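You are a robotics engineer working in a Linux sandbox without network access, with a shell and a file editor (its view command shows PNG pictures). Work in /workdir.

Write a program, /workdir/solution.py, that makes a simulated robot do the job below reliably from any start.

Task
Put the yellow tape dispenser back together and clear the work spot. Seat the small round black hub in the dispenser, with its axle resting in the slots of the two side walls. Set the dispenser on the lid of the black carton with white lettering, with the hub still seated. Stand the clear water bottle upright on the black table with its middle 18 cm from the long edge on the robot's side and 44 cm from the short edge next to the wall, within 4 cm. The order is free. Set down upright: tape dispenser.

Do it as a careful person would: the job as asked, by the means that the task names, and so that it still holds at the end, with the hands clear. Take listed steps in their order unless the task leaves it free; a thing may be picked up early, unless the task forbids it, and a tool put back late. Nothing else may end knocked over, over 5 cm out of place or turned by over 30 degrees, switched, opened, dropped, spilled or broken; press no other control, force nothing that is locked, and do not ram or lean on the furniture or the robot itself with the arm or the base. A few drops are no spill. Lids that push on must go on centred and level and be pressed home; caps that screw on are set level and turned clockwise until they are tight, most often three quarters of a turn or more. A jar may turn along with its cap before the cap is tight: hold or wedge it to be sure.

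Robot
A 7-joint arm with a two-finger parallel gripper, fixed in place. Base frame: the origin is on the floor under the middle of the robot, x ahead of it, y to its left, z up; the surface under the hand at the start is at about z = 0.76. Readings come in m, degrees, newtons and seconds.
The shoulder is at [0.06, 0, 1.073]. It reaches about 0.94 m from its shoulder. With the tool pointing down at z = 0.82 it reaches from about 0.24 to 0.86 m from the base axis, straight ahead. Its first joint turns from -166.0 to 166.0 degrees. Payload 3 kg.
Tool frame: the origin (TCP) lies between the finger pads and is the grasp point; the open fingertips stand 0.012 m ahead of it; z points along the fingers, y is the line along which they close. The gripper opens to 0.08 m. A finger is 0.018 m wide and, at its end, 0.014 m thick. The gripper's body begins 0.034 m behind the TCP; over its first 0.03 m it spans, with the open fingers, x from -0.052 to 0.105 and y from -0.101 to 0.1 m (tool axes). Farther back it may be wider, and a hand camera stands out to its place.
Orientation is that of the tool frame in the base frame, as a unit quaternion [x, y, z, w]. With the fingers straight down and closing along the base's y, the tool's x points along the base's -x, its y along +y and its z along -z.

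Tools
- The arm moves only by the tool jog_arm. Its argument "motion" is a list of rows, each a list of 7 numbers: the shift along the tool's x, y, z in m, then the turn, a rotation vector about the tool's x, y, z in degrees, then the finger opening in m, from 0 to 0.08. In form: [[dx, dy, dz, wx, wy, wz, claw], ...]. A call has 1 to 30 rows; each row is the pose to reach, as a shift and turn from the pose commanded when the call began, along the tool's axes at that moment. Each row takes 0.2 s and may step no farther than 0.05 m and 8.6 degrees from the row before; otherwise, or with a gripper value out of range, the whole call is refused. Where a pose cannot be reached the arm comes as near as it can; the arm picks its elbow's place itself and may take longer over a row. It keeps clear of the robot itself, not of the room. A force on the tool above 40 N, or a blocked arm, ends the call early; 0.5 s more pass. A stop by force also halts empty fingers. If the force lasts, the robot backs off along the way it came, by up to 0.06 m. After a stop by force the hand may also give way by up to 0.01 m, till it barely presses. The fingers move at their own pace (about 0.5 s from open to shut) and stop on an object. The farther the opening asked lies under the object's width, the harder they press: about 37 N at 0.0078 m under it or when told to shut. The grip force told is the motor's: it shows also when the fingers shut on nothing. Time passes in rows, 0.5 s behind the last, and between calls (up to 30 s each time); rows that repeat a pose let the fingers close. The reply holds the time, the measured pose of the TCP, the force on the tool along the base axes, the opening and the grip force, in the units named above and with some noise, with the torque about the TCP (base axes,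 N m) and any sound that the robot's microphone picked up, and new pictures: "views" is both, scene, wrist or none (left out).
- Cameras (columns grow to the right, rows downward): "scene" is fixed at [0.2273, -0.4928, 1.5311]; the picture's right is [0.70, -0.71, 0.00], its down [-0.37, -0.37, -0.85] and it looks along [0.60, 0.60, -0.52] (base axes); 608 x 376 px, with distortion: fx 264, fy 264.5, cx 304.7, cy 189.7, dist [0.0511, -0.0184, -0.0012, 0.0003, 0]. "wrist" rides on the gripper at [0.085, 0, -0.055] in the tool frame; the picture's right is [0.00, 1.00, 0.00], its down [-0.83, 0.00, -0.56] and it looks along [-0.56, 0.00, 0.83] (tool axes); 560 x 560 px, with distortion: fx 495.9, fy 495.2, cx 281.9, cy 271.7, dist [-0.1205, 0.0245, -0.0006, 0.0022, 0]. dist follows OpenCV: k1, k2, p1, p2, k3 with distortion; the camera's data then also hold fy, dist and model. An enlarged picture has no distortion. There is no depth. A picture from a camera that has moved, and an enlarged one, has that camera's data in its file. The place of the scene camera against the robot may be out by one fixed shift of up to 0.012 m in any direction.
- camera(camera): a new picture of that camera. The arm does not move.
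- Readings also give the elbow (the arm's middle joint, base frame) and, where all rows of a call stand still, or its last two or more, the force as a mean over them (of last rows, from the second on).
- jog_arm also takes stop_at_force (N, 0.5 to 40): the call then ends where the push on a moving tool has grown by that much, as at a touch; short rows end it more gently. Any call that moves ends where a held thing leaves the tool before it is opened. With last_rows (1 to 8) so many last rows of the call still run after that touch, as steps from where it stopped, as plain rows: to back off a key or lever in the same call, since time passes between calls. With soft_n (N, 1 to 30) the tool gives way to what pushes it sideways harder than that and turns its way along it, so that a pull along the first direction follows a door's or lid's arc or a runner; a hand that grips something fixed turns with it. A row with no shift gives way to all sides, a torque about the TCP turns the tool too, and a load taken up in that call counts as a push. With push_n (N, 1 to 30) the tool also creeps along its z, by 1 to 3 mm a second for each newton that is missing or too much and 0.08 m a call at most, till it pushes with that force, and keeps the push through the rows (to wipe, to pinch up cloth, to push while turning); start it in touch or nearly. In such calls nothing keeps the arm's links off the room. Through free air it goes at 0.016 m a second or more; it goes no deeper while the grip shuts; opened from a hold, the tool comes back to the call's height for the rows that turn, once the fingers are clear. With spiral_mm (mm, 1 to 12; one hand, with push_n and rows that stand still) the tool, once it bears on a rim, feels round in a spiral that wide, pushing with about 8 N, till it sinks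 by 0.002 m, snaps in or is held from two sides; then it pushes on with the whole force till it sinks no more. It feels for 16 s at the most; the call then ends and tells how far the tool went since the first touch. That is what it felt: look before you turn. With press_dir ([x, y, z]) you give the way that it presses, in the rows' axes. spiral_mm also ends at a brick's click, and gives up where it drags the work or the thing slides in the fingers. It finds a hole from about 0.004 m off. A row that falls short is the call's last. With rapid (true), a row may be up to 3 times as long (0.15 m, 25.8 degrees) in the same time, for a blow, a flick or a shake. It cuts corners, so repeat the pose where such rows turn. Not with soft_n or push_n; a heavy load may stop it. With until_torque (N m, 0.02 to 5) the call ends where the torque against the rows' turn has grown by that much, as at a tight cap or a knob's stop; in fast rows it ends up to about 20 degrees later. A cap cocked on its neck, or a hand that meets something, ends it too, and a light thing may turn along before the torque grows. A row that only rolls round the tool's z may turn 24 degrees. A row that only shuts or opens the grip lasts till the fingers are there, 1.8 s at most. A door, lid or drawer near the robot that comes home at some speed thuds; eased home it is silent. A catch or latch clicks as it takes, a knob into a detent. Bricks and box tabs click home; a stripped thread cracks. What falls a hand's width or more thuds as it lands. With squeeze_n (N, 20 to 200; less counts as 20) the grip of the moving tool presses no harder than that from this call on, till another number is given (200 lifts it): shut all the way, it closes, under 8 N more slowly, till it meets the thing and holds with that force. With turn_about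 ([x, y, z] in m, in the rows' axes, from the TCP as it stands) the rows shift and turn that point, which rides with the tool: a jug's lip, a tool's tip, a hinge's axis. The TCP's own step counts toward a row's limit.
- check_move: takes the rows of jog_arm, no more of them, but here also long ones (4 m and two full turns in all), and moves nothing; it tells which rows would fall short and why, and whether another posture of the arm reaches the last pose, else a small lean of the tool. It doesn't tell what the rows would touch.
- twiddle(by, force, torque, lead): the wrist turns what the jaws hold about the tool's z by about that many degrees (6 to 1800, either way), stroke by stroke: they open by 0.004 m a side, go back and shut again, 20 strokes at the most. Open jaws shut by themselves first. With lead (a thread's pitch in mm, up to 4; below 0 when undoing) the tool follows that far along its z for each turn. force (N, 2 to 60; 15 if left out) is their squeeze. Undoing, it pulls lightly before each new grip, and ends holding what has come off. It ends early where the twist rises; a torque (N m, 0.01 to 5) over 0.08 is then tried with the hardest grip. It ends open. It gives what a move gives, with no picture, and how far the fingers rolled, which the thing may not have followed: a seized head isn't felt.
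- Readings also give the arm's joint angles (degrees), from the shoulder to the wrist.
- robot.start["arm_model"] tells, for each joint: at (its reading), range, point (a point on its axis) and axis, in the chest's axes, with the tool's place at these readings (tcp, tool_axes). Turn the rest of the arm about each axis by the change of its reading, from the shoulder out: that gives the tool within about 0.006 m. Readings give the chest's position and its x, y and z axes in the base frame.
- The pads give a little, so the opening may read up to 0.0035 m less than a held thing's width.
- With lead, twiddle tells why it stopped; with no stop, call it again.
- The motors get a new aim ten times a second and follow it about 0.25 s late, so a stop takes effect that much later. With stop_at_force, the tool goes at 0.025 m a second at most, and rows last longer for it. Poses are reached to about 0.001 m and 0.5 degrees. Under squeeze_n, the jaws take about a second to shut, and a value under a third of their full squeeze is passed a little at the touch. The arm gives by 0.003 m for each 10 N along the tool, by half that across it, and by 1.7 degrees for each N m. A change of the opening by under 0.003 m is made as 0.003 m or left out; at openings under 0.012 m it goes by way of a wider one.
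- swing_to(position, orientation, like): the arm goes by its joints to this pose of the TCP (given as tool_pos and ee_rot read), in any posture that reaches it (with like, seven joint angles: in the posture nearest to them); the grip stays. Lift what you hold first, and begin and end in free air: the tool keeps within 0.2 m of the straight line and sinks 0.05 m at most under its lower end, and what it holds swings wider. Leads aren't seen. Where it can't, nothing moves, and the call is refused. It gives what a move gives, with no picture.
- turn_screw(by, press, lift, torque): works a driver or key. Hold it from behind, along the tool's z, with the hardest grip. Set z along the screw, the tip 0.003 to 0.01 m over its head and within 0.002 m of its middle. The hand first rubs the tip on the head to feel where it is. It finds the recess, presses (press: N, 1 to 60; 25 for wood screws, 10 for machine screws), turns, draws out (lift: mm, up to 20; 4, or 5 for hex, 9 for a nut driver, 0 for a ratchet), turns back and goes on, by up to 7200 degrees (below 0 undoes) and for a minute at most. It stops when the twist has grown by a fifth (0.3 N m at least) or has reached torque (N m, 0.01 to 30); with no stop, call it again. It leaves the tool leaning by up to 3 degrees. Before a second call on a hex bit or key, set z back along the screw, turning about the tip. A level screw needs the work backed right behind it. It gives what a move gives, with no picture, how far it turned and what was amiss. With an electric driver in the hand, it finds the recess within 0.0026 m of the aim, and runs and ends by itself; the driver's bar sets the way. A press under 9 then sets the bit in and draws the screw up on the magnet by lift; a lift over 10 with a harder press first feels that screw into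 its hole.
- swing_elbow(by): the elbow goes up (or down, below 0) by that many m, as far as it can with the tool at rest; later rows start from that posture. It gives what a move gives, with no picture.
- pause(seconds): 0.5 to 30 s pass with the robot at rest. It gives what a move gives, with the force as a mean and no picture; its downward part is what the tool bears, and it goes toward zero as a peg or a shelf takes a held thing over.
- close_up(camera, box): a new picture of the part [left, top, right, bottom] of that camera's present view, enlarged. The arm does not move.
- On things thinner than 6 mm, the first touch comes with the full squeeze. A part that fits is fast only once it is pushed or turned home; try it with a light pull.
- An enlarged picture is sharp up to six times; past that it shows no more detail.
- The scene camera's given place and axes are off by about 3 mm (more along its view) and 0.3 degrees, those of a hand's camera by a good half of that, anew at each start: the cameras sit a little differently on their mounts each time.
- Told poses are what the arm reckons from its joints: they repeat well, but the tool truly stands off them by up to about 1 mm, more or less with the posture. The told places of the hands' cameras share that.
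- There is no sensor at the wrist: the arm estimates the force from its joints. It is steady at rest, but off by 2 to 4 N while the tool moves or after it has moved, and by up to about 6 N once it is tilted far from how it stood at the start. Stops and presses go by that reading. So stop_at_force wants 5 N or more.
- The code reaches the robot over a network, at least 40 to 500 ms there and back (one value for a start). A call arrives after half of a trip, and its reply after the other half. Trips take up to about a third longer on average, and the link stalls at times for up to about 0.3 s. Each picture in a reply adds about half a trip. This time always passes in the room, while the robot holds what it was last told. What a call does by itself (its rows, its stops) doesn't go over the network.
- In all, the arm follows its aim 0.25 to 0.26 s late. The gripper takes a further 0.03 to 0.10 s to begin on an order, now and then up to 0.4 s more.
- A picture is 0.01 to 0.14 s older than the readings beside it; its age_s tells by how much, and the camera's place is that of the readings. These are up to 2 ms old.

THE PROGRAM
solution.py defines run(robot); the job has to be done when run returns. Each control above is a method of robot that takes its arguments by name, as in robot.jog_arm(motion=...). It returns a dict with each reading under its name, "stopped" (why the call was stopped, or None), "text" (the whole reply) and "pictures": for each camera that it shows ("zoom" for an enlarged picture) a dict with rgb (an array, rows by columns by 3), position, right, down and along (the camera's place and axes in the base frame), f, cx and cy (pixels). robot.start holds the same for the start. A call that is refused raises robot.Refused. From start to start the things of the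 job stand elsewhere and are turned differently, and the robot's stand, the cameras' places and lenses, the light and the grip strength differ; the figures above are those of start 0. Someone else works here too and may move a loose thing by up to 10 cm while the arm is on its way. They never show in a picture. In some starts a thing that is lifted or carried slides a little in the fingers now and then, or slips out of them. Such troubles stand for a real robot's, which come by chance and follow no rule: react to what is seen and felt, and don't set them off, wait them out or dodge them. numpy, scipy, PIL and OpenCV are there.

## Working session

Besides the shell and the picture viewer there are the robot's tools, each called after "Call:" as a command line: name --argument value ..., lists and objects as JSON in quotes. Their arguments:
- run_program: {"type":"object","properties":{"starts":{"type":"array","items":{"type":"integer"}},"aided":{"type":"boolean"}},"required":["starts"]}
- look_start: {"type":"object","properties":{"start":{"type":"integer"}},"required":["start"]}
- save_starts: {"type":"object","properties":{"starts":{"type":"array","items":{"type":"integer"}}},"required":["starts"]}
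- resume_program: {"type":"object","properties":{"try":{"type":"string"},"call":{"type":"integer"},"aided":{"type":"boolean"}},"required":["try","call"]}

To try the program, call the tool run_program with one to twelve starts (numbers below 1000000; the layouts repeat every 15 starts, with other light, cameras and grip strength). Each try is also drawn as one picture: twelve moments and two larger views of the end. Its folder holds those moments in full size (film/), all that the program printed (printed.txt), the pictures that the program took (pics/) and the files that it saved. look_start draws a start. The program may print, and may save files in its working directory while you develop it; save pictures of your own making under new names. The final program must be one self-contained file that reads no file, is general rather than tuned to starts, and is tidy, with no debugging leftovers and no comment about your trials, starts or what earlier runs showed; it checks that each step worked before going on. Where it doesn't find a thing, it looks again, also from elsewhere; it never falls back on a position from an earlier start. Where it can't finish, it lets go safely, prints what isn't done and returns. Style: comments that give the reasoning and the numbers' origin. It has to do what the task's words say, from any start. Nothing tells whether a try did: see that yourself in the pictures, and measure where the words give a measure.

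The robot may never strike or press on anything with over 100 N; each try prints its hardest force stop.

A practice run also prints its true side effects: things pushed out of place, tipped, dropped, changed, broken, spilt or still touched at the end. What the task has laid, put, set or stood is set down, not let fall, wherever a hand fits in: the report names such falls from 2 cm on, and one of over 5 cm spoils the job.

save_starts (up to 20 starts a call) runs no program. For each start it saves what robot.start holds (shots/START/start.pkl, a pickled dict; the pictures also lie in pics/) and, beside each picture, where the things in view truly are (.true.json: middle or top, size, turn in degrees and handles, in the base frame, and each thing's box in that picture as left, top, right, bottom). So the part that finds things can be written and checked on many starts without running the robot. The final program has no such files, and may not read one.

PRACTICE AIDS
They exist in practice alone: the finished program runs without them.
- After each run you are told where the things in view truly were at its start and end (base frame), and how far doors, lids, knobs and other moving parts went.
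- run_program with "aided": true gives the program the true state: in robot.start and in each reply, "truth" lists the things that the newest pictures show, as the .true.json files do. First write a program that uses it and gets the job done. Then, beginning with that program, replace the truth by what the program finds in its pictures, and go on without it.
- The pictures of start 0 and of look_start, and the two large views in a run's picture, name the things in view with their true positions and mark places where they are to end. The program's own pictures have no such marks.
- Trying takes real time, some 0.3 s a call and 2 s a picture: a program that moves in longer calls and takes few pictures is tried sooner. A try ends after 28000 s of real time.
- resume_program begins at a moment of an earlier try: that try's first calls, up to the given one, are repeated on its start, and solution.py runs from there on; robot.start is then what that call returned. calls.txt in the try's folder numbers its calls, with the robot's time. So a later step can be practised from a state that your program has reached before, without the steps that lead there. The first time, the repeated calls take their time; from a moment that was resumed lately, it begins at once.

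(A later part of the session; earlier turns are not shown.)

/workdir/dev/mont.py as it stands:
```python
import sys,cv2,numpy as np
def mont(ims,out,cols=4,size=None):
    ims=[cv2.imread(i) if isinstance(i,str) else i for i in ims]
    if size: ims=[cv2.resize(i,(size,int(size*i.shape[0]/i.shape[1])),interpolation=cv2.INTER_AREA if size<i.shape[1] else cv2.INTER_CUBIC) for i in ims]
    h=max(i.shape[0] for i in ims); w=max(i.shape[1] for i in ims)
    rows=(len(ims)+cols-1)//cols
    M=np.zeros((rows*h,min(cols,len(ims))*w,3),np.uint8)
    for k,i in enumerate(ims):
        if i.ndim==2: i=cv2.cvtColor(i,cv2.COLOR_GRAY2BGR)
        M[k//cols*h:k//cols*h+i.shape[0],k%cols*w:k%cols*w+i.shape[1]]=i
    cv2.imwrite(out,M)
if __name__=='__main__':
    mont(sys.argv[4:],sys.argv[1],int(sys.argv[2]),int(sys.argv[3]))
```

Call:
resume_program --try "022_start46" --call 92 --aided true

```text
start 46: the program ran to its end; ended at 1663 s after 847 calls; force stops 0; side effects: none; picture: runs/033_start46/film.png
truly, at the start (base frame, m): tape hub middle [0.565, -0.115, 0.781], turned 120.0 degrees; dispenser hub seat top [0.876, 0.103, 0.796], turned -83.0 degrees; tape dispenser middle [0.843, 0.099, 0.811], turned -83.0 degrees; carton top top [0.719, 0.498, 1.034], turned 90.0 degrees; water bottle middle [0.722, 0.311, 0.878], turned 38.0 degrees; black work table top [0.61, -0.237, 0.76], turned 90.0 degrees; bucket lid middle [0.406, 0.403, 1.038], turned 90.0 degrees; red bucket middle [0.406, 0.403, 0.888], turned 90.0 degrees
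truly, at the end (base frame, m): tape hub middle [0.594, -0.203, 0.755], turned 24.0 degrees; dispenser hub seat top [0.586, -0.355, 0.796], turned -124.0 degrees; tape dispenser middle [0.558, -0.337, 0.811], turned -124.0 degrees; carton top top [0.719, 0.498, 1.034], turned 90.0 degrees; water bottle middle [0.722, 0.311, 0.878], turned 38.0 degrees; black work table top [0.61, -0.237, 0.76], turned 90.0 degrees; berry filling pail lid middle [0.603, 0.502, 0.936], turned 82.0 degrees; bucket lid middle [0.406, 0.403, 1.038], turned 90.0 degrees; carton lid middle [0.719, 0.496, 1.033], turned to -0.0 degrees (shut 0.0, open 115.0); decorating set carton middle [0.719, 0.498, 0.985], turned 90.0 degrees; red bucket middle [0.406, 0.403, 0.888], turned 90.0 degrees; berry filling pail middle [0.603, 0.502, 0.846], turned 82.0 degrees; bottle cap middle [0.722, 0.311, 0.991], turned 38.0 degrees; glaze pail middle [0.792, 0.495, 0.846], turned 32.0 degrees
truly, parts that move: carton lid turns from 0 (shut) to 115 (open) degrees: -0 at the start, -0 to -0 on the way, -0 at the end; glaze pail handle turns from 0 (shut) to 236 (open) degrees: -0 at the start, -0 to -0 on the way, -0 at the end; spray bottle trigger turns from 0 (shut) to 20 (open) degrees: -0 at the start, -0 to -0 on the way, -0 at the end
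Setback: the hub is not to be seen
Setback: the hub is not to be seen
Setback: the hub is not to be seen
Setback: the hub is not to be seen
Setback: the hub is not to be seen
Setback: the hub is not to be seen
False
```

```bash
cd /workdir && cut -c1-200 $(ls -d runs/* | tail -1)/log.txt
```

```text
[ 155.6 #3]    (moved tape hub [ 0.579 -0.363  0.917] -> [ 0.595 -0.205  0.779] -3.0 174 )
[ 156.7 #4]    (moved tape hub [ 0.595 -0.205  0.779] -> [ 0.595 -0.204  0.755] 26.0 92 )
[ 158.4 #5] > survey
[ 186.0 #24]   find_lid [ 718.6  496.5 1032.8] az-0.1 zt0.0@121 | true [0.719, 0.498, 1.034] 90.0 None  shares[0.69, 0.31, 0.49, 0.87, 0.86, 0.87]
[ 186.0 #24]   survey None  
[ 191.9 #27]   find_dispenser [ 556.6 -335.8  759.9] az146.1 zt0.0@76 | true [0.558, -0.337, 0.811] -124.0 0  shares[0.96, 0.67, 0.96, 0.68, 0.13]
[ 202.2 #32]   find_hub_in_dispenser None | true [0.594, -0.203, 0.755] 24.0 95  shares[0.94, 0.23, 0.94, 0.04]
[ 432.7 #158] !! SETBACK the hub is not to be seen shares[0.46, 0.39, 0.45, 0.36, 0.34, 0.34]
[ 432.7 #158] > recover
[ 432.7 #158]   recover None  
[ 438.3 #161]   find_dispenser [ 556.4 -336.   759.8] az146.1 zt0.0@20 | true [0.558, -0.337, 0.811] -124.0 0  shares[0.96, 0.47, 0.96, 0.47, 0.08]
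[ 448.7 #166]   find_hub_in_dispenser None | true [0.594, -0.203, 0.755] 24.0 95  shares[0.97, 0.36, 0.94, 0.04]
[ 690.0 #304] !! SETBACK the hub is not to be seen shares[0.39, 0.39, 0.3, 0.06, 0.03, 0.05]
[ 690.0 #304] > recover
[ 690.0 #304]   recover None  
[ 697.0 #307]   find_dispenser [ 556.8 -335.6  759.7] az146.1 zt0.0@-21 | true [0.558, -0.337, 0.811] -124.0 0  shares[0.97, 0.49, 0.29, 0.33, 0.09]
[ 707.2 #312]   find_hub_in_dispenser None | true [0.594, -0.203, 0.755] 24.0 95  shares[0.94, 0.35, 0.97, 0.35]
[ 942.2 #442] !! SETBACK the hub is not to be seen shares[0.09, 0.09, 0.05, 0.08, 0.07, 0.08]
[ 942.2 #442] > recover
[ 942.2 #442]   recover None  
[ 948.8 #446]   find_dispenser [ 556.6 -336.4  759.8] az146.0 zt0.0@9 | true [0.558, -0.337, 0.811] -124.0 0  shares[0.96, 0.43, 0.96, 0.44, 0.11]
[ 958.3 #451]   find_hub_in_dispenser None | true [0.594, -0.203, 0.755] 24.0 95  shares[0.96, 0.31, 0.94, 0.34]
[1173.3 #578] !! SETBACK the hub is not to be seen shares[0.26, 0.28, 0.25, 0.41, 0.41, 0.4]
[1173.3 #578] > recover
[1173.3 #578]   recover None  
[1178.1 #580]   find_dispenser [ 556.9 -335.5  759.7] az146.2 zt0.0@-62 | true [0.558, -0.337, 0.811] -124.0 0  shares[0.97, 0.42, 0.97, 0.28, 0.14]
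[1187.3 #585]   find_hub_in_dispenser None | true [0.594, -0.203, 0.755] 24.0 95  shares[0.94, 0.17, 0.97, 0.51]
[1413.2 #713] !! SETBACK the hub is not to be seen shares[0.19, 0.17, 0.14, 0.25, 0.22, 0.21]
[1413.2 #713] > recover
[1413.2 #713]   recover None  
[1420.6 #716]   find_dispenser [ 556.3 -335.7  759.7] az146.1 zt0.0@89 | true [0.558, -0.337, 0.811] -124.0 0  shares[0.97, 0.68, 0.97, 0.68, 0.12]
[1431.0 #721]   find_hub_in_dispenser None | true [0.594, -0.203, 0.755] 24.0 95  shares[0.94, 0.2, 0.93, 0.05]
[1663.1 #847] !! SETBACK the hub is not to be seen shares[0.44, 0.45, 0.5, 0.4, 0.35, 0.39]
[1663.1 #847] > recover
[1663.1 #847]   recover None  
```

```bash
cd /workdir && ls runs/033_start46/pics/*wrist.png | head -40 | sed 's#.*/##' | tr '\n' ' '; python3 dev/mont.py /tmp/m.png 4 340 $(ls runs/033_start46/pics/*wrist.png | sed -n '9,20p')
```

```text
1000_wrist.png 1003_wrist.png 1007_wrist.png 116_wrist.png 125_wrist.png 127_wrist.png 129_wrist.png 132_wrist.png 134_wrist.png 136_wrist.png 139_wrist.png 141_wrist.png 143_wrist.png 147_wrist.png 149_wrist.png 153_wrist.png 155_wrist.png 158_wrist.png 161_wrist.png 164_wrist.png 167_wrist.png 170_wrist.png 172_wrist.png 176_wrist.png 179_wrist.png 181_wrist.png 184_wrist.png 186_wrist.png 188_wrist.png 190_wrist.png 193_wrist.png 195_wrist.png 199_wrist.png 201_wrist.png 204_wrist.png 206_wrist.png 208_wrist.png 211_wrist.png 215_wrist.png 217_wrist.png 
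```

View /tmp/m.png

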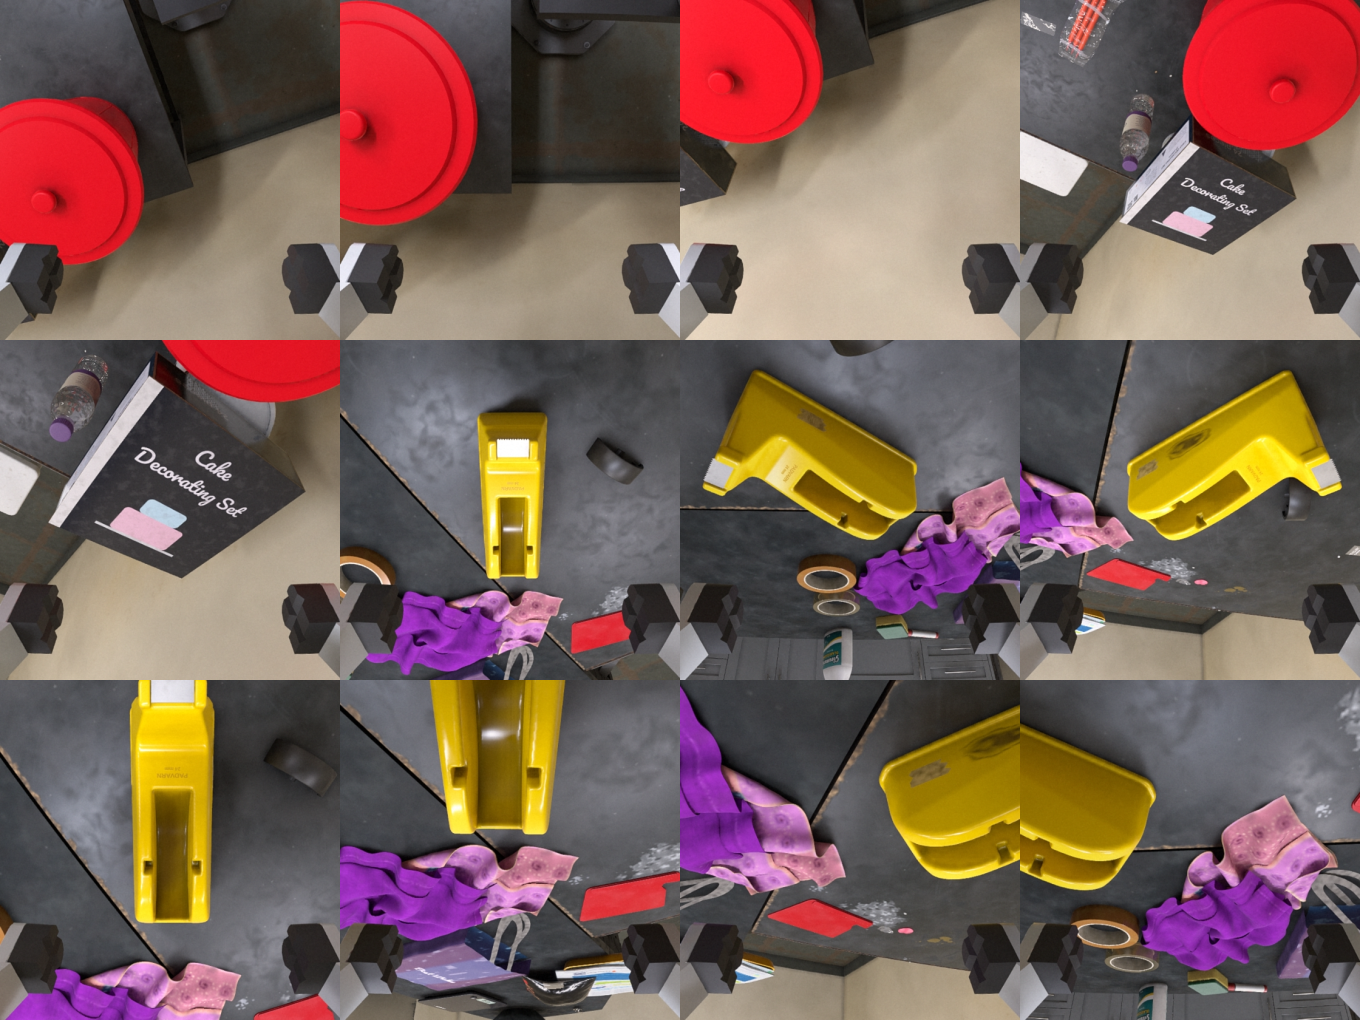

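```bash
cd /workdir; wc -l src/*.py; cat src/10_geom.py; cat src/20_vision.py | head -400
```

```text
   90 src/10_geom.py
  497 src/20_vision.py
  290 src/30_arm.py
  663 src/40_job.py
 1540 total
from functools import partial
from itertools import product

import cv2
import numpy as np
from scipy.ndimage import map_coordinates
from scipy.spatial.transform import Rotation

MM = 0.001
X, Y, Z = np.eye(3)
TABLE_Z = 0.76          # height of the surface, as given with the robot
TABLE_WIDTH = 0.77      # measured, as are the sizes of the things below
BOTTLE_GOAL = (0.18, 0.44)  # from the near long edge and from the short edge at the wall


class Setback(Exception):
    """A step did not work; the job looks at the scene anew and goes on from what it finds."""


# ---------------------------------------------------------------- geometry

def unit(v):
    return v / (np.linalg.norm(v, axis=-1, keepdims=True) + 1e-12)


def turn(axis, degrees):
    return Rotation.from_rotvec(unit(np.asarray(axis, float)) * np.radians(degrees)).as_matrix()


def heading(degrees):
    return turn(Z, degrees)[:, 0]


def bearing(v):
    return np.degrees(np.arctan2(v[1], v[0]))


def angle(a, b):
    return np.degrees(np.arccos(np.clip(unit(a) @ unit(b), -1, 1)))


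def axes_from(z, x):
    """Right-handed axes with this z, and with x as near to the given one as it can be."""
    z = unit(z)
    x = unit(x - (x @ z) * z)
    return np.c_[x, np.cross(z, x), z]


def grid(*ranges):
    return np.stack(np.meshgrid(*ranges, indexing="ij"), -1).astype(float)


def ring(count):
    a = np.linspace(0, 2 * np.pi, count, endpoint=False)
    return np.c_[np.cos(a), np.sin(a), 0 * a]


class Pose:
    """A frame. Called with points in its own axes, it gives them in the outer ones."""

    def __init__(self, at, axes=np.eye(3)):
        self.at, self.axes = np.array(at, float), axes
        self.x, self.y, self.z = axes.T

    def __call__(self, points):
        return np.asarray(points) @ self.axes.T + self.at

    def __matmul__(self, inner):
        return Pose(self(inner.at), self.axes @ inner.axes)

    def local(self, points):
        return (points - self.at) @ self.axes

    def inverse(self):
        return Pose(-self.at @ self.axes, self.axes.T)

    def shifted(self, shift):
        return Pose(self.at + shift, self.axes)

    def twisted(self, twist):
        """Shifted by twist[:3], and turned about its own origin by the vector twist[3:]."""
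        return Pose(self.at + twist[:3], Rotation.from_rotvec(twist[3:]).as_matrix() @ self.axes)

    def twist_to(self, other):
        return np.r_[other.at - self.at, Rotation.from_matrix(other.axes @ self.axes.T).as_rotvec()]

    def near(self, other, metres, degrees):
        twist = self.twist_to(other)
        return np.linalg.norm(twist[:3]) < metres and np.degrees(np.linalg.norm(twist[3:])) < degrees


# ---------------------------------------------------------------- pictures

# The colour measures are ratios or wide margins, so the light's cast does not matter.
CHANNELS = {
    "light": lambda r, g, b: (r + g + b) / 3,
    "grey": lambda r, g, b: np.log((r + g + b) / 3 + 8),
    "yellow": lambda r, g, b: np.clip(np.minimum(r, g) - 1.2 * b, 0, None),
    "pure yellow": lambda r, g, b: (np.minimum(r / 0.8, g / 0.6) - 2 * b) / (np.maximum(r / 0.8, g / 0.6) + 25),
    "purple": lambda r, g, b: np.clip(100 * np.log((np.minimum(r, b) + 8) / (np.maximum(g, 0.6 * r) + 8)), 0, 40),
    "red": lambda r, g, b: np.log((r + 8) / (np.maximum(g, b) + 8)),
    "bluish": lambda r, g, b: np.log((b + 8) / ((r + g) / 2 + 8)),
    "coloured": lambda r, g, b: np.log((np.max([r, g, b], 0) + 8) / (np.min([r, g, b], 0) + 8)),
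}
# Corners of a finger, from its pad outward and from the tip back to the gripper's body.
FINGER = MM * np.array([(x, y, z) for x in (-12, 12) for y, z in ((-1, 14), (17, 14), (-1, -34), (34, -34))])


class Picture:
    """A picture of the hand camera, with the parts that the fingers cover marked as hidden."""

    def __init__(self, data, tool, gap, mount_error):
        self.rgb = np.asarray(data["rgb"], np.float32)
        self.tool = tool
        self.camera = Pose(data["position"], np.c_[data["right"], data["down"], data["along"]])
        self.f = data["f"]
        self.lens = np.array([[self.f, 0, data["cx"]], [0, data.get("fy", self.f), data["cy"]], [0, 0, 1]])
        self.distortion = np.array(data.get("dist", np.zeros(5)), float)
        self.channels = {}
        self.correct(mount_error)
        self.hidden = np.pad(np.zeros(np.subtract(self.rgb.shape[:2], 4), np.uint8), 2, constant_values=1)
        for side in (1, -1):
            self.paint(self.hidden, tool((FINGER + gap / 2 * Y) * [1, side, 1]))

    def correct(self, mount_error):
        """Moves the camera by a twist given in the tool's axes."""
        self.camera = self.camera.twisted((mount_error.reshape(2, 3) @ self.tool.axes.T).ravel())
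        self.eye = self.camera.at

    def channel(self, name, blur=0.8):
        if (name, blur) not in self.channels:
            self.channels[name, blur] = CHANNELS[name](*cv2.split(cv2.GaussianBlur(self.rgb, (0, 0), blur)))
        return self.channels[name, blur]

    def pixels(self, points):
        local = self.camera.local(points)
        # The lens model holds only near the field of view; points beyond are kept outside the picture.
        x, y = np.moveaxis(np.clip(local[..., :2] / np.maximum(local[..., 2:], 1e-4), -0.9, 0.9), -1, 0)
        k1, k2, p1, p2, k3 = self.distortion
        r = x * x + y * y
        radial = 1 + r * (k1 + r * (k2 + r * k3))
        bent = np.stack([x * radial + 2 * p1 * x * y + p2 * (r + 2 * x * x),
                         y * radial + 2 * p2 * x * y + p1 * (r + 2 * y * y)], -1)
        return bent * np.diag(self.lens)[:2] + self.lens[:2, 2]

    def rays(self, pixels):
        flat = cv2.undistortPoints(np.reshape(pixels, (-1, 1, 2)).astype(float), self.lens, self.distortion)
        return unit(np.insert(flat.reshape(np.shape(pixels)), 2, 1, -1) @ self.camera.axes.T)

    def on_plane(self, pixels, height):
        rays = self.rays(pixels)
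        return self.eye + rays * (height - self.eye[2]) / np.minimum(rays[..., 2:], -0.05)

    def sample(self, image, points):
        """The image's values at these points in the room, and whether they are in view."""
        where = np.moveaxis(self.pixels(points)[..., ::-1], -1, 0)
        return map_coordinates(image, where, order=1), map_coordinates(self.hidden, where, order=0, cval=1) == 0

    def paint(self, mask, corners):
        """Fills the outline of a convex body into a mask of any resolution."""
        pixels = self.pixels(corners) * len(mask) / len(self.rgb)
        cv2.fillConvexPoly(mask, cv2.convexHull((16 * pixels).astype(np.int32)), 1, shift=4)

    def blobs(self, mask, least):
        """Pixel lists of a mask's connected parts, the largest first."""
        _, labels, stats, _ = cv2.connectedComponentsWithStats((mask & (self.hidden == 0)).astype(np.uint8))
        areas = stats[1:, cv2.CC_STAT_AREA]
        return [np.argwhere(labels == k + 1)[:, ::-1] for k in np.argsort(-areas)[:25] if areas[k] >= least]

    def edges(self, model, points, normals, reach):
        """For each model point: the way along its normal to the strongest edge within reach,
        whether there is such an edge, and whether the point is in view."""
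        steps = np.linspace(-1, 1, 25)[:, None] * (reach + 2.5 * self.pixel_size(points))
        profile, seen = self.sample(self.channel(model.channel), points + steps[..., None] * normals)
        slope = signed(profile[:-4] - profile[4:], model.falls) / (profile.mean(0) + 8)
        peak, each = slope.argmax(0), np.arange(len(points))
        inner = np.clip(peak, 1, len(slope) - 2)
        before, at, after = (slope[inner + k, each] for k in (-1, 0, 1))
        fraction = 0.5 * (before - after) / np.minimum(before - 2 * at + after, -1e-6)
        way = steps[inner + 2, each] + np.clip(fraction, -1, 1) * (steps[1] - steps[0])
        seen = seen.all(0)
        return way, seen & (peak == inner) & (at > model.contrast), seen

    def pixel_size(self, points):
        return np.linalg.norm(points - self.eye, axis=-1) / self.f


def signed(drop, falls):
    """An edge's strength, given whether its channel is to fall (1), rise (-1) or do either (0)."""
    return np.where(falls == 0, np.abs(drop), falls * drop)


def outline(model, pose, picture):
    points, normals = model.edges(pose.local(picture.eye))
    return pose(points), normals @ pose.axes.T


def slack(xy=0.0, z=0.0, tilt=0.0, yaw=0.0):
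    """How far a fit may stray from its first guess (metres and degrees, one sigma, base axes)."""
    return np.r_[xy, xy, z, np.radians([tilt, tilt, yaw])] + 1e-6


def fit(model, guess, pictures, loose, reaches, mount_loose=slack()):
    """Draws the model's outline onto the edges in the pictures (Gauss-Newton, with a search that
    narrows through the reaches, in mm). Gives the pose, the share of the outline in view that lies
    on an edge, and the error of the camera's mount, as far as that was left loose."""
    pose, mount = guess, np.zeros(6)
    stiffness = 1 / np.r_[loose, mount_loose] ** 2
    for reach in reaches:
        normal_matrix, pull = np.diag(stiffness), -stiffness * np.r_[guess.twist_to(pose), mount]
        hits = in_view = 0
        for picture in pictures:
            points, normals = outline(model, pose, picture)
            way, found, seen = picture.edges(model, points, normals, reach * MM)
            noise = 0.3 * MM + picture.pixel_size(points)
            weight = found / (noise ** 2 + (way * noise / (noise + reach * MM / 4)) ** 2 * 4)
            rows = np.c_[normals, np.cross(points - pose.at, normals), -normals @ picture.tool.axes,
                         -np.cross(points - picture.eye, normals) @ picture.tool.axes]
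            normal_matrix += rows.T @ (rows * weight[:, None])
            pull += rows.T @ (weight * way)
            hits, in_view = hits + (found & (np.abs(way) < 1.3 * noise)).sum(), in_view + seen.sum()
        step = np.linalg.solve(normal_matrix, pull)
        pose, mount = pose.twisted(step[:6]), mount + step[6:]
        for picture in pictures:
            picture.correct(step[6:])
    return pose, hits / max(in_view, 30), mount


def best_of(fits, least_share):
    """The pose of the fit with the largest share, or None if none has enough."""
    pose, share, *_ = max(fits, key=lambda result: result[1], default=(None, 0))
    return pose if share > least_share else None


def line_edges(corners, eye, spacing):
    """Points along straight edges (pairs of corners), with their normals across the line of sight."""
    counts = np.maximum(1, np.linalg.norm(corners[:, 1] - corners[:, 0], axis=1) // spacing).astype(int)
    share = np.concatenate([(np.arange(n) + 0.5) / n for n in counts])[:, None]
    start, end = np.repeat(corners, counts, 0).swapaxes(0, 1)
    return start + share * (end - start), unit(np.cross(start - eye, end - eye))


def hull_edges(corners, eye, spacing):
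    """The same for the outline of a convex body, with the normals pointing outward."""
    seen = (corners - eye) @ axes_from(corners.mean(0) - eye, np.array([0.3, 0.5, 0.8]))
    hull = cv2.convexHull(np.float32(seen[:, :2] / seen[:, 2:]), clockwise=True, returnPoints=False)
    return line_edges(corners[np.c_[hull, np.roll(hull, -1)]], eye, spacing)


# ---------------------------------------------------------------- the dispenser

def mirrored(points):
    return MM * np.array([(u, side * v, z) for u, v, z in points for side in (1, -1)])


class Dispenser:
    """Frame: origin under the middle of the base, x toward the cutter, z up. The shape was
    measured from outlines in many views: convex parts, each the hull of balls of 3 mm radius."""
    channel, falls, contrast = "yellow", 1, 0.2
    ROUNDING = 3 * MM
    WALL = MM * np.array([(u, side, z) for u, v, z in (
        (-95.3, 23.5, 57.8), (-88.5, 29.2, 69.4), (-81.6, 28.6, 75.6), (-69.4, 26.3, 81.7),
        (-54.9, 24.8, 84.1), (-35.7, 25.0, 82.2), (-14.8, 24.7, 79.0), (4.7, 24.9, 74.5),
        (25.6, 26.3, 67.8), (-86.9, 32.1, 56.9)) for side in (v, 18)])
    PARTS = [
        WALL, WALL * [1, -1, 1],
        mirrored([(-103.7, 27.2, 5.7), (-96.6, 35.2, 5.1), (-91.6, 37.9, 5.4), (96.7, 37.9, 5.2),
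                  (100.9, 35.5, 5.0)]),                                                      # foot
        mirrored([(-100.8, 25.0, 8.7), (-94.0, 31.9, 8.0), (-87.8, 34.5, 7.9), (97.4, 36.9, 8.7),
                  (100.1, 35.9, 7.6), (98.7, 28.3, 48.0), (-94.7, 25.5, 59.4), (-88.0, 31.4, 59.5),
                  (56.8, 28.4, 56.4), (25.3, 25.7, 67.8)]),                                  # body
        mirrored([(65.1, 27.4, 57.4), (96.0, 27.6, 50.3), (82.3, 16.7, 96.6), (93.9, 17.2, 93.9)]),
        mirrored([(83.8, 18.7, 95.6), (98.6, 19.3, 95.9), (86.0, 19.5, 102.1), (98.4, 19.4, 102.0)]),
    ]
    FOOT = mirrored([(-104, 41, 0), (104, 41, 0)])
    MIDDLE = 45 * MM * Z
    SEAT = MM * np.array([-33.4, 0, 72.5])      # middle of the hub with its axle down in the slots

    @classmethod
    def edges(cls, eye):
        sides = [hull_edges(part, eye, 3 * MM) for part in cls.PARTS]
        points, normals = (np.vstack(column) for column in zip(*sides))
        # A point is on the outline of the whole if it lies inside no part's cone of sight.
        outer = np.all([((points - eye) @ faces.T).max(1) > -1e-6 for _, faces in sides], 0)
        return (points + cls.ROUNDING * normals)[outer], normals[outer]


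def match_dispenser(picture, blob, resting):
    """Tries each resting pose on a yellow blob, sliding it until the centroids meet.
    Gives the poses with the overlap of their outlines, the best first."""
    shrink = 4
    in_view = picture.hidden[::shrink, ::shrink] == 0
    target = np.zeros(picture.hidden.shape, np.uint8)
    target[blob[:, 1], blob[:, 0]] = 1
    cv2.drawContours(target, cv2.findContours(target, cv2.RETR_EXTERNAL, cv2.CHAIN_APPROX_SIMPLE)[0], -1, 1, -1)
    target = (target[::shrink, ::shrink] > 0) & in_view
    matches = []
    for pose in resting:
        middle = pose(Dispenser.MIDDLE)
        aim = picture.on_plane(shrink * np.argwhere(target).mean(0)[::-1], middle[2])
        for _ in range(4):
            pose = pose.shifted(aim - middle)
            drawn = np.zeros(target.shape, np.uint8)
            for part in Dispenser.PARTS:
                picture.paint(drawn, pose(part))
            drawn = (drawn > 0) & in_view
            if not drawn.any():
                break
            middle = picture.on_plane(shrink * np.argwhere(drawn).mean(0)[::-1], middle[2])
        matches.append(((drawn & target).sum() / (drawn | target).sum(), pose))
    return sorted(matches, key=lambda match: -match[0])


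def spot_dispenser(pictures, heights):
    """The dispenser's pose on a surface at one of these heights, or None."""
    resting = [Pose(height * Z, turn(Z, yaw)) for height in heights for yaw in range(0, 360, 15)]
    blobs = []
    for picture in pictures:
        # Pale highlights cut through the yellow, so narrow gaps are closed.
        yellow = cv2.morphologyEx(np.uint8(picture.channel("pure yellow") > 0.3), cv2.MORPH_CLOSE, np.ones((17, 17)))
        blobs += [(picture, blob) for blob in picture.blobs(yellow > 0, 1200)[:2]]
    fits = [fit(Dispenser, guess, [picture], slack(xy=0.03, z=MM, yaw=20), (14, 10, 6, 4, 2, 2))
            for picture, blob in sorted(blobs, key=lambda pair: -len(pair[1]))[:3]
            for overlap, guess in match_dispenser(picture, blob, resting)[:5] if overlap > 0.6]
    return best_of(fits, 0.6)


# ---------------------------------------------------------------- the hub

class Hub:
    """Frame: origin in the middle, z along the axle. Both faces show the same circles."""
    channel, contrast = "light", 0.03
    RADIUS = 37.5 * MM
    # Rim, inner ring, boss and axle end: radius, height, and whether the picture gets darker (1) or
    # lighter (-1) outward or may do either (0). Without that, one circle passes for its neighbour.
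    CIRCLES = np.array([(36.9, 13.45, 0), (32.95, 13.45, -1), (22.1, 9.45, 1), (19.95, 9.45, -1),
                        (7.1, 15.05, 0), (2.85, 21.5, 0)])
    COUNTS = (72, 72, 48, 48, 24, 12)
    SPOKES = np.vstack([ring(count) for count in COUNTS])
    falls = np.repeat(CIRCLES[:, 2], COUNTS)
    BODY = np.vstack([ring(24) * 40 * MM + side * 15 * MM * Z for side in (1, -1)])
    # Lying, it rests on one end of the axle and on the rim.
    LYING_HEIGHT, LYING_TILT = 21.2 * MM, 12.8

    @classmethod
    def edges(cls, eye):
        radius, height = MM * np.repeat(cls.CIRCLES[:, :2], cls.COUNTS, 0).T
        side = np.sign(eye[2])
        points = radius[:, None] * cls.SPOKES + side * height[:, None] * Z
        return points, side * unit(np.cross(np.cross(Z, cls.SPOKES), eye - points))


def shifts_within(*spans):
    """Shifts up to these spans (mm) along x, y and z, closer together than the hub's circles."""
    return MM * grid(*(np.arange(-span, span + 0.1, 1.5) for span in spans)).reshape(-1, 3)


def match_hub(pictures, guesses, shifts, loose, least_share):
    """The circles lie too close together for a fit to find them from afar, so each guess is first
    tried at each shift; the best few are then fitted. Gives the pose, or None."""
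    tried = []
    for guess in guesses:
        score = 0
        for picture in pictures:
            points, normals = (column[::2] for column in outline(Hub, guess, picture))
            grey = picture.channel("grey", max(0.8, round(0.6 * MM / picture.pixel_size(guess.at), 1)))
            (inner, seen_in), (outer, seen_out) = (picture.sample(grey, points + shifts[:, None] + way * normals)
                                                   for way in (-0.8 * MM, 0.8 * MM))
            score = score + (np.clip(signed(inner - outer, Hub.falls[::2]), -0.2, 0.2) * seen_in * seen_out).sum(1)
        tried.append((score.max(), guess.shifted(shifts[score.argmax()])))
    tried.sort(key=lambda pair: -pair[0])
    return best_of([fit(Hub, guess, pictures, loose, (1.5, 1.2, 0.8, 0.6)) for _, guess in tried[:3]], least_share)


def dark_discs(pictures, middle, span):
    """Places on the table, within span of the middle, that are darker over the hub's width than
    all round it; the darkest first."""
    cell = 3 * MM
    ground = grid(*(np.arange(m - span, m + span, cell) for m in middle[:2]), [TABLE_Z + 0.028])[:, :, 0]
    disc = cv2.getStructuringElement(cv2.MORPH_ELLIPSE, (21, 21)).astype(np.float32)
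    around = np.round(ring(8)[:, :2] * 0.055 / cell).astype(int)
    total, count = np.zeros((2, *ground.shape[:2]))
    for picture in pictures:
        grey, seen = picture.sample(picture.channel("grey"), ground)
        colour = picture.sample(picture.channel("coloured"), ground)[0]
        inside, tint, whole = (cv2.filter2D(np.float32(image), -1, disc / disc.sum()) for image in (grey, colour, seen))
        smooth = cv2.blur(np.where(seen, grey, inside), (5, 5))
        # The second darkest side counts, as the hub's shadow or a neighbour may darken one.
        darker = np.sort([np.roll(smooth, step, (0, 1)) for step in around], 0)[1] - inside
        total += np.where(whole > 0.97, np.minimum(darker, 0.6) * (tint < 0.3), 0)
        count += whole > 0.97
    score = np.float32(total / (count + 0.3))
    peaks = (score == cv2.dilate(score, disc.astype(np.uint8))) & (score > 0.08)
    return ground[peaks][np.argsort(-score[peaks])]


def spot_lying_hub(picture, place):
    """The pose of a hub that lies at about this place in a close picture, or None."""
    at = np.r_[place[:2], TABLE_Z + Hub.LYING_HEIGHT]
    guesses = [Pose(at, turn(heading(a), Hub.LYING_TILT)) for a in range(0, 360, 30)]
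    return match_hub([picture], guesses, shifts_within(15, 15, 0), slack(xy=0.01, z=0.3 * MM, tilt=5), 0.6)


def spot_standing_hub(picture, place):
    """The same for a hub that stands on its rim, with a face turned more or less to the camera."""
    at = np.r_[place[:2], TABLE_Z + Hub.RADIUS]
    facing = bearing(picture.eye - at)
    guesses = [Pose(at, axes_from(heading(facing + a), Z)) for a in range(-55, 56, 5)]
    return match_hub([picture], guesses, shifts_within(21, 21, 0), slack(xy=0.01, z=0.5 * MM, tilt=1, yaw=5), 0.7)


def spot_hub_in(picture, dispenser):
    """The pose of a hub between the dispenser's walls, or None. If its axle has missed the slots,
    it rests on the walls' tops, up to 16 mm higher and up to 33 mm along them."""
    hide_dispenser(picture)
    guess = Pose(dispenser(Dispenser.SEAT + 7.5 * MM * Z), axes_from(dispenser.y, Z))
    shifts = shifts_within(33, 1.5, 9) @ dispenser.axes.T
    return match_hub([picture], [guess], shifts, slack(MM, MM, 2, 2), 0.6)


def hide_dispenser(picture):
    picture.hidden |= cv2.dilate(np.uint8(picture.channel("pure yellow") > 0.2), np.ones((3, 3)))


# ---------------------------------------------------------------- the carton

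def rectangle(x0, x1, y0, y1):
    corners = MM * np.array([(x0, y0, 0), (x1, y0, 0), (x1, y1, 0), (x0, y1, 0)])
    return np.stack([corners, np.roll(corners, -1, 0)], 1)


class Lid:
    """Frame: origin in the middle of the carton's lid, x from the lettering to the printed cake.
    The lid is black but for the lettering, the cake's two tiers and a white strip along one edge."""
    channel, falls, contrast = "light", 0, 0.08
    HALF = np.array([0.145, 0.1375])
    CAKE_MIDDLE, CAKE_AREA = 56 * MM * X, 8900 * MM ** 2
    LINES = np.vstack([rectangle(-145, 145, -137.5, 137.5), rectangle(-145, 145, -137.5, -118)[2:3],
                       rectangle(35, 93, -55, 55)[::2], rectangle(0, 35, -36, 36)[[0, 2, 3]],
                       rectangle(93, 99, -77, 77)[1:2]])
    # Points that are bright (1) or dark (0): the tiers, the strip, and the black beside each.
    PATCHES = [(MM * grid(x, y, [0]).reshape(-1, 3), value) for x, y, value in (
        ((10, 25), (-25, 0, 25), 1), ((45, 65, 85), (-45, 0, 45), 1), (range(-120, 121, 40), (-128,), 1),
        ((-15, 15), (-90, -55, 55, 90), 0), ((50, 75, 120), (-95, 95), 0), (range(-120, 121, 40), (-106, 112), 0))]

    @classmethod
    def edges(cls, eye):
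        return line_edges(cls.LINES, eye, 6 * MM)


def lid_guesses(picture):
    """Takes each bright blob for the cake: its size then tells about how far away it is, and the
    rest of the print, tried at each heading, tells whether it is the cake."""
    for level in (120, 170):
        bright = np.float32(picture.channel("light") > level)
        for blob in picture.blobs(cv2.morphologyEx(bright, cv2.MORPH_OPEN, np.ones((7, 7))) > 0, 800):
            shape = picture.on_plane(cv2.convexHull(blob.astype(np.int32))[:, 0], picture.eye[2] - 1)
            moments = cv2.moments(np.float32(shape[:, :2]))
            area = max(moments["m00"], 1e-6)
            to_cake = np.r_[np.array([moments["m10"], moments["m01"]]) / area - picture.eye[:2], -1]
            for scale in (0.94, 0.97, 1, 1.03, 1.06):
                cake = picture.eye + scale * np.sqrt(Lid.CAKE_AREA / area) * to_cake
                if TABLE_Z < cake[2] < TABLE_Z + 0.45:
                    guesses = [Pose(cake, turn(Z, a)) @ Pose(-Lid.CAKE_MIDDLE) for a in range(0, 360, 4)]
                    agree = 0
                    for patch, value in Lid.PATCHES:
                        got, seen = picture.sample(bright, np.array([guess(patch) for guess in guesses]))
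                        agree += np.where(seen, np.abs(got - value) < 0.5, 0.5).mean(1) / len(Lid.PATCHES)
                    if agree.max() > 0.75:
                        yield guesses[np.flatnonzero(agree == agree.max())[(agree == agree.max()).sum() // 2]]


def spot_lid(pictures):
    """The lid's pose, or None."""
    fits = [fit(Lid, guess, [picture], slack(xy=0.03, z=0.03, yaw=8), (12, 10, 8, 5, 3, 2, 2))
            for picture in pictures for guess in lid_guesses(picture)]
    return best_of(fits, 0.7)


# ---------------------------------------------------------------- the bottle

class Bottle:
    """The bottle is clear, so it is known by its purple cap and the purple band on its label.
    Frame: origin in the middle of the cap, z up the bottle."""
    channel, falls, contrast = "purple", 1, 0.3
    RADIUS, TO_BAND, TO_FOOT = 30 * MM, 143 * MM, 232 * MM
    CAP = np.vstack([ring(40) * 15.4 * MM + side * 6.6 * MM * Z for side in (1, -1)])

    @classmethod
    def edges(cls, eye):
```

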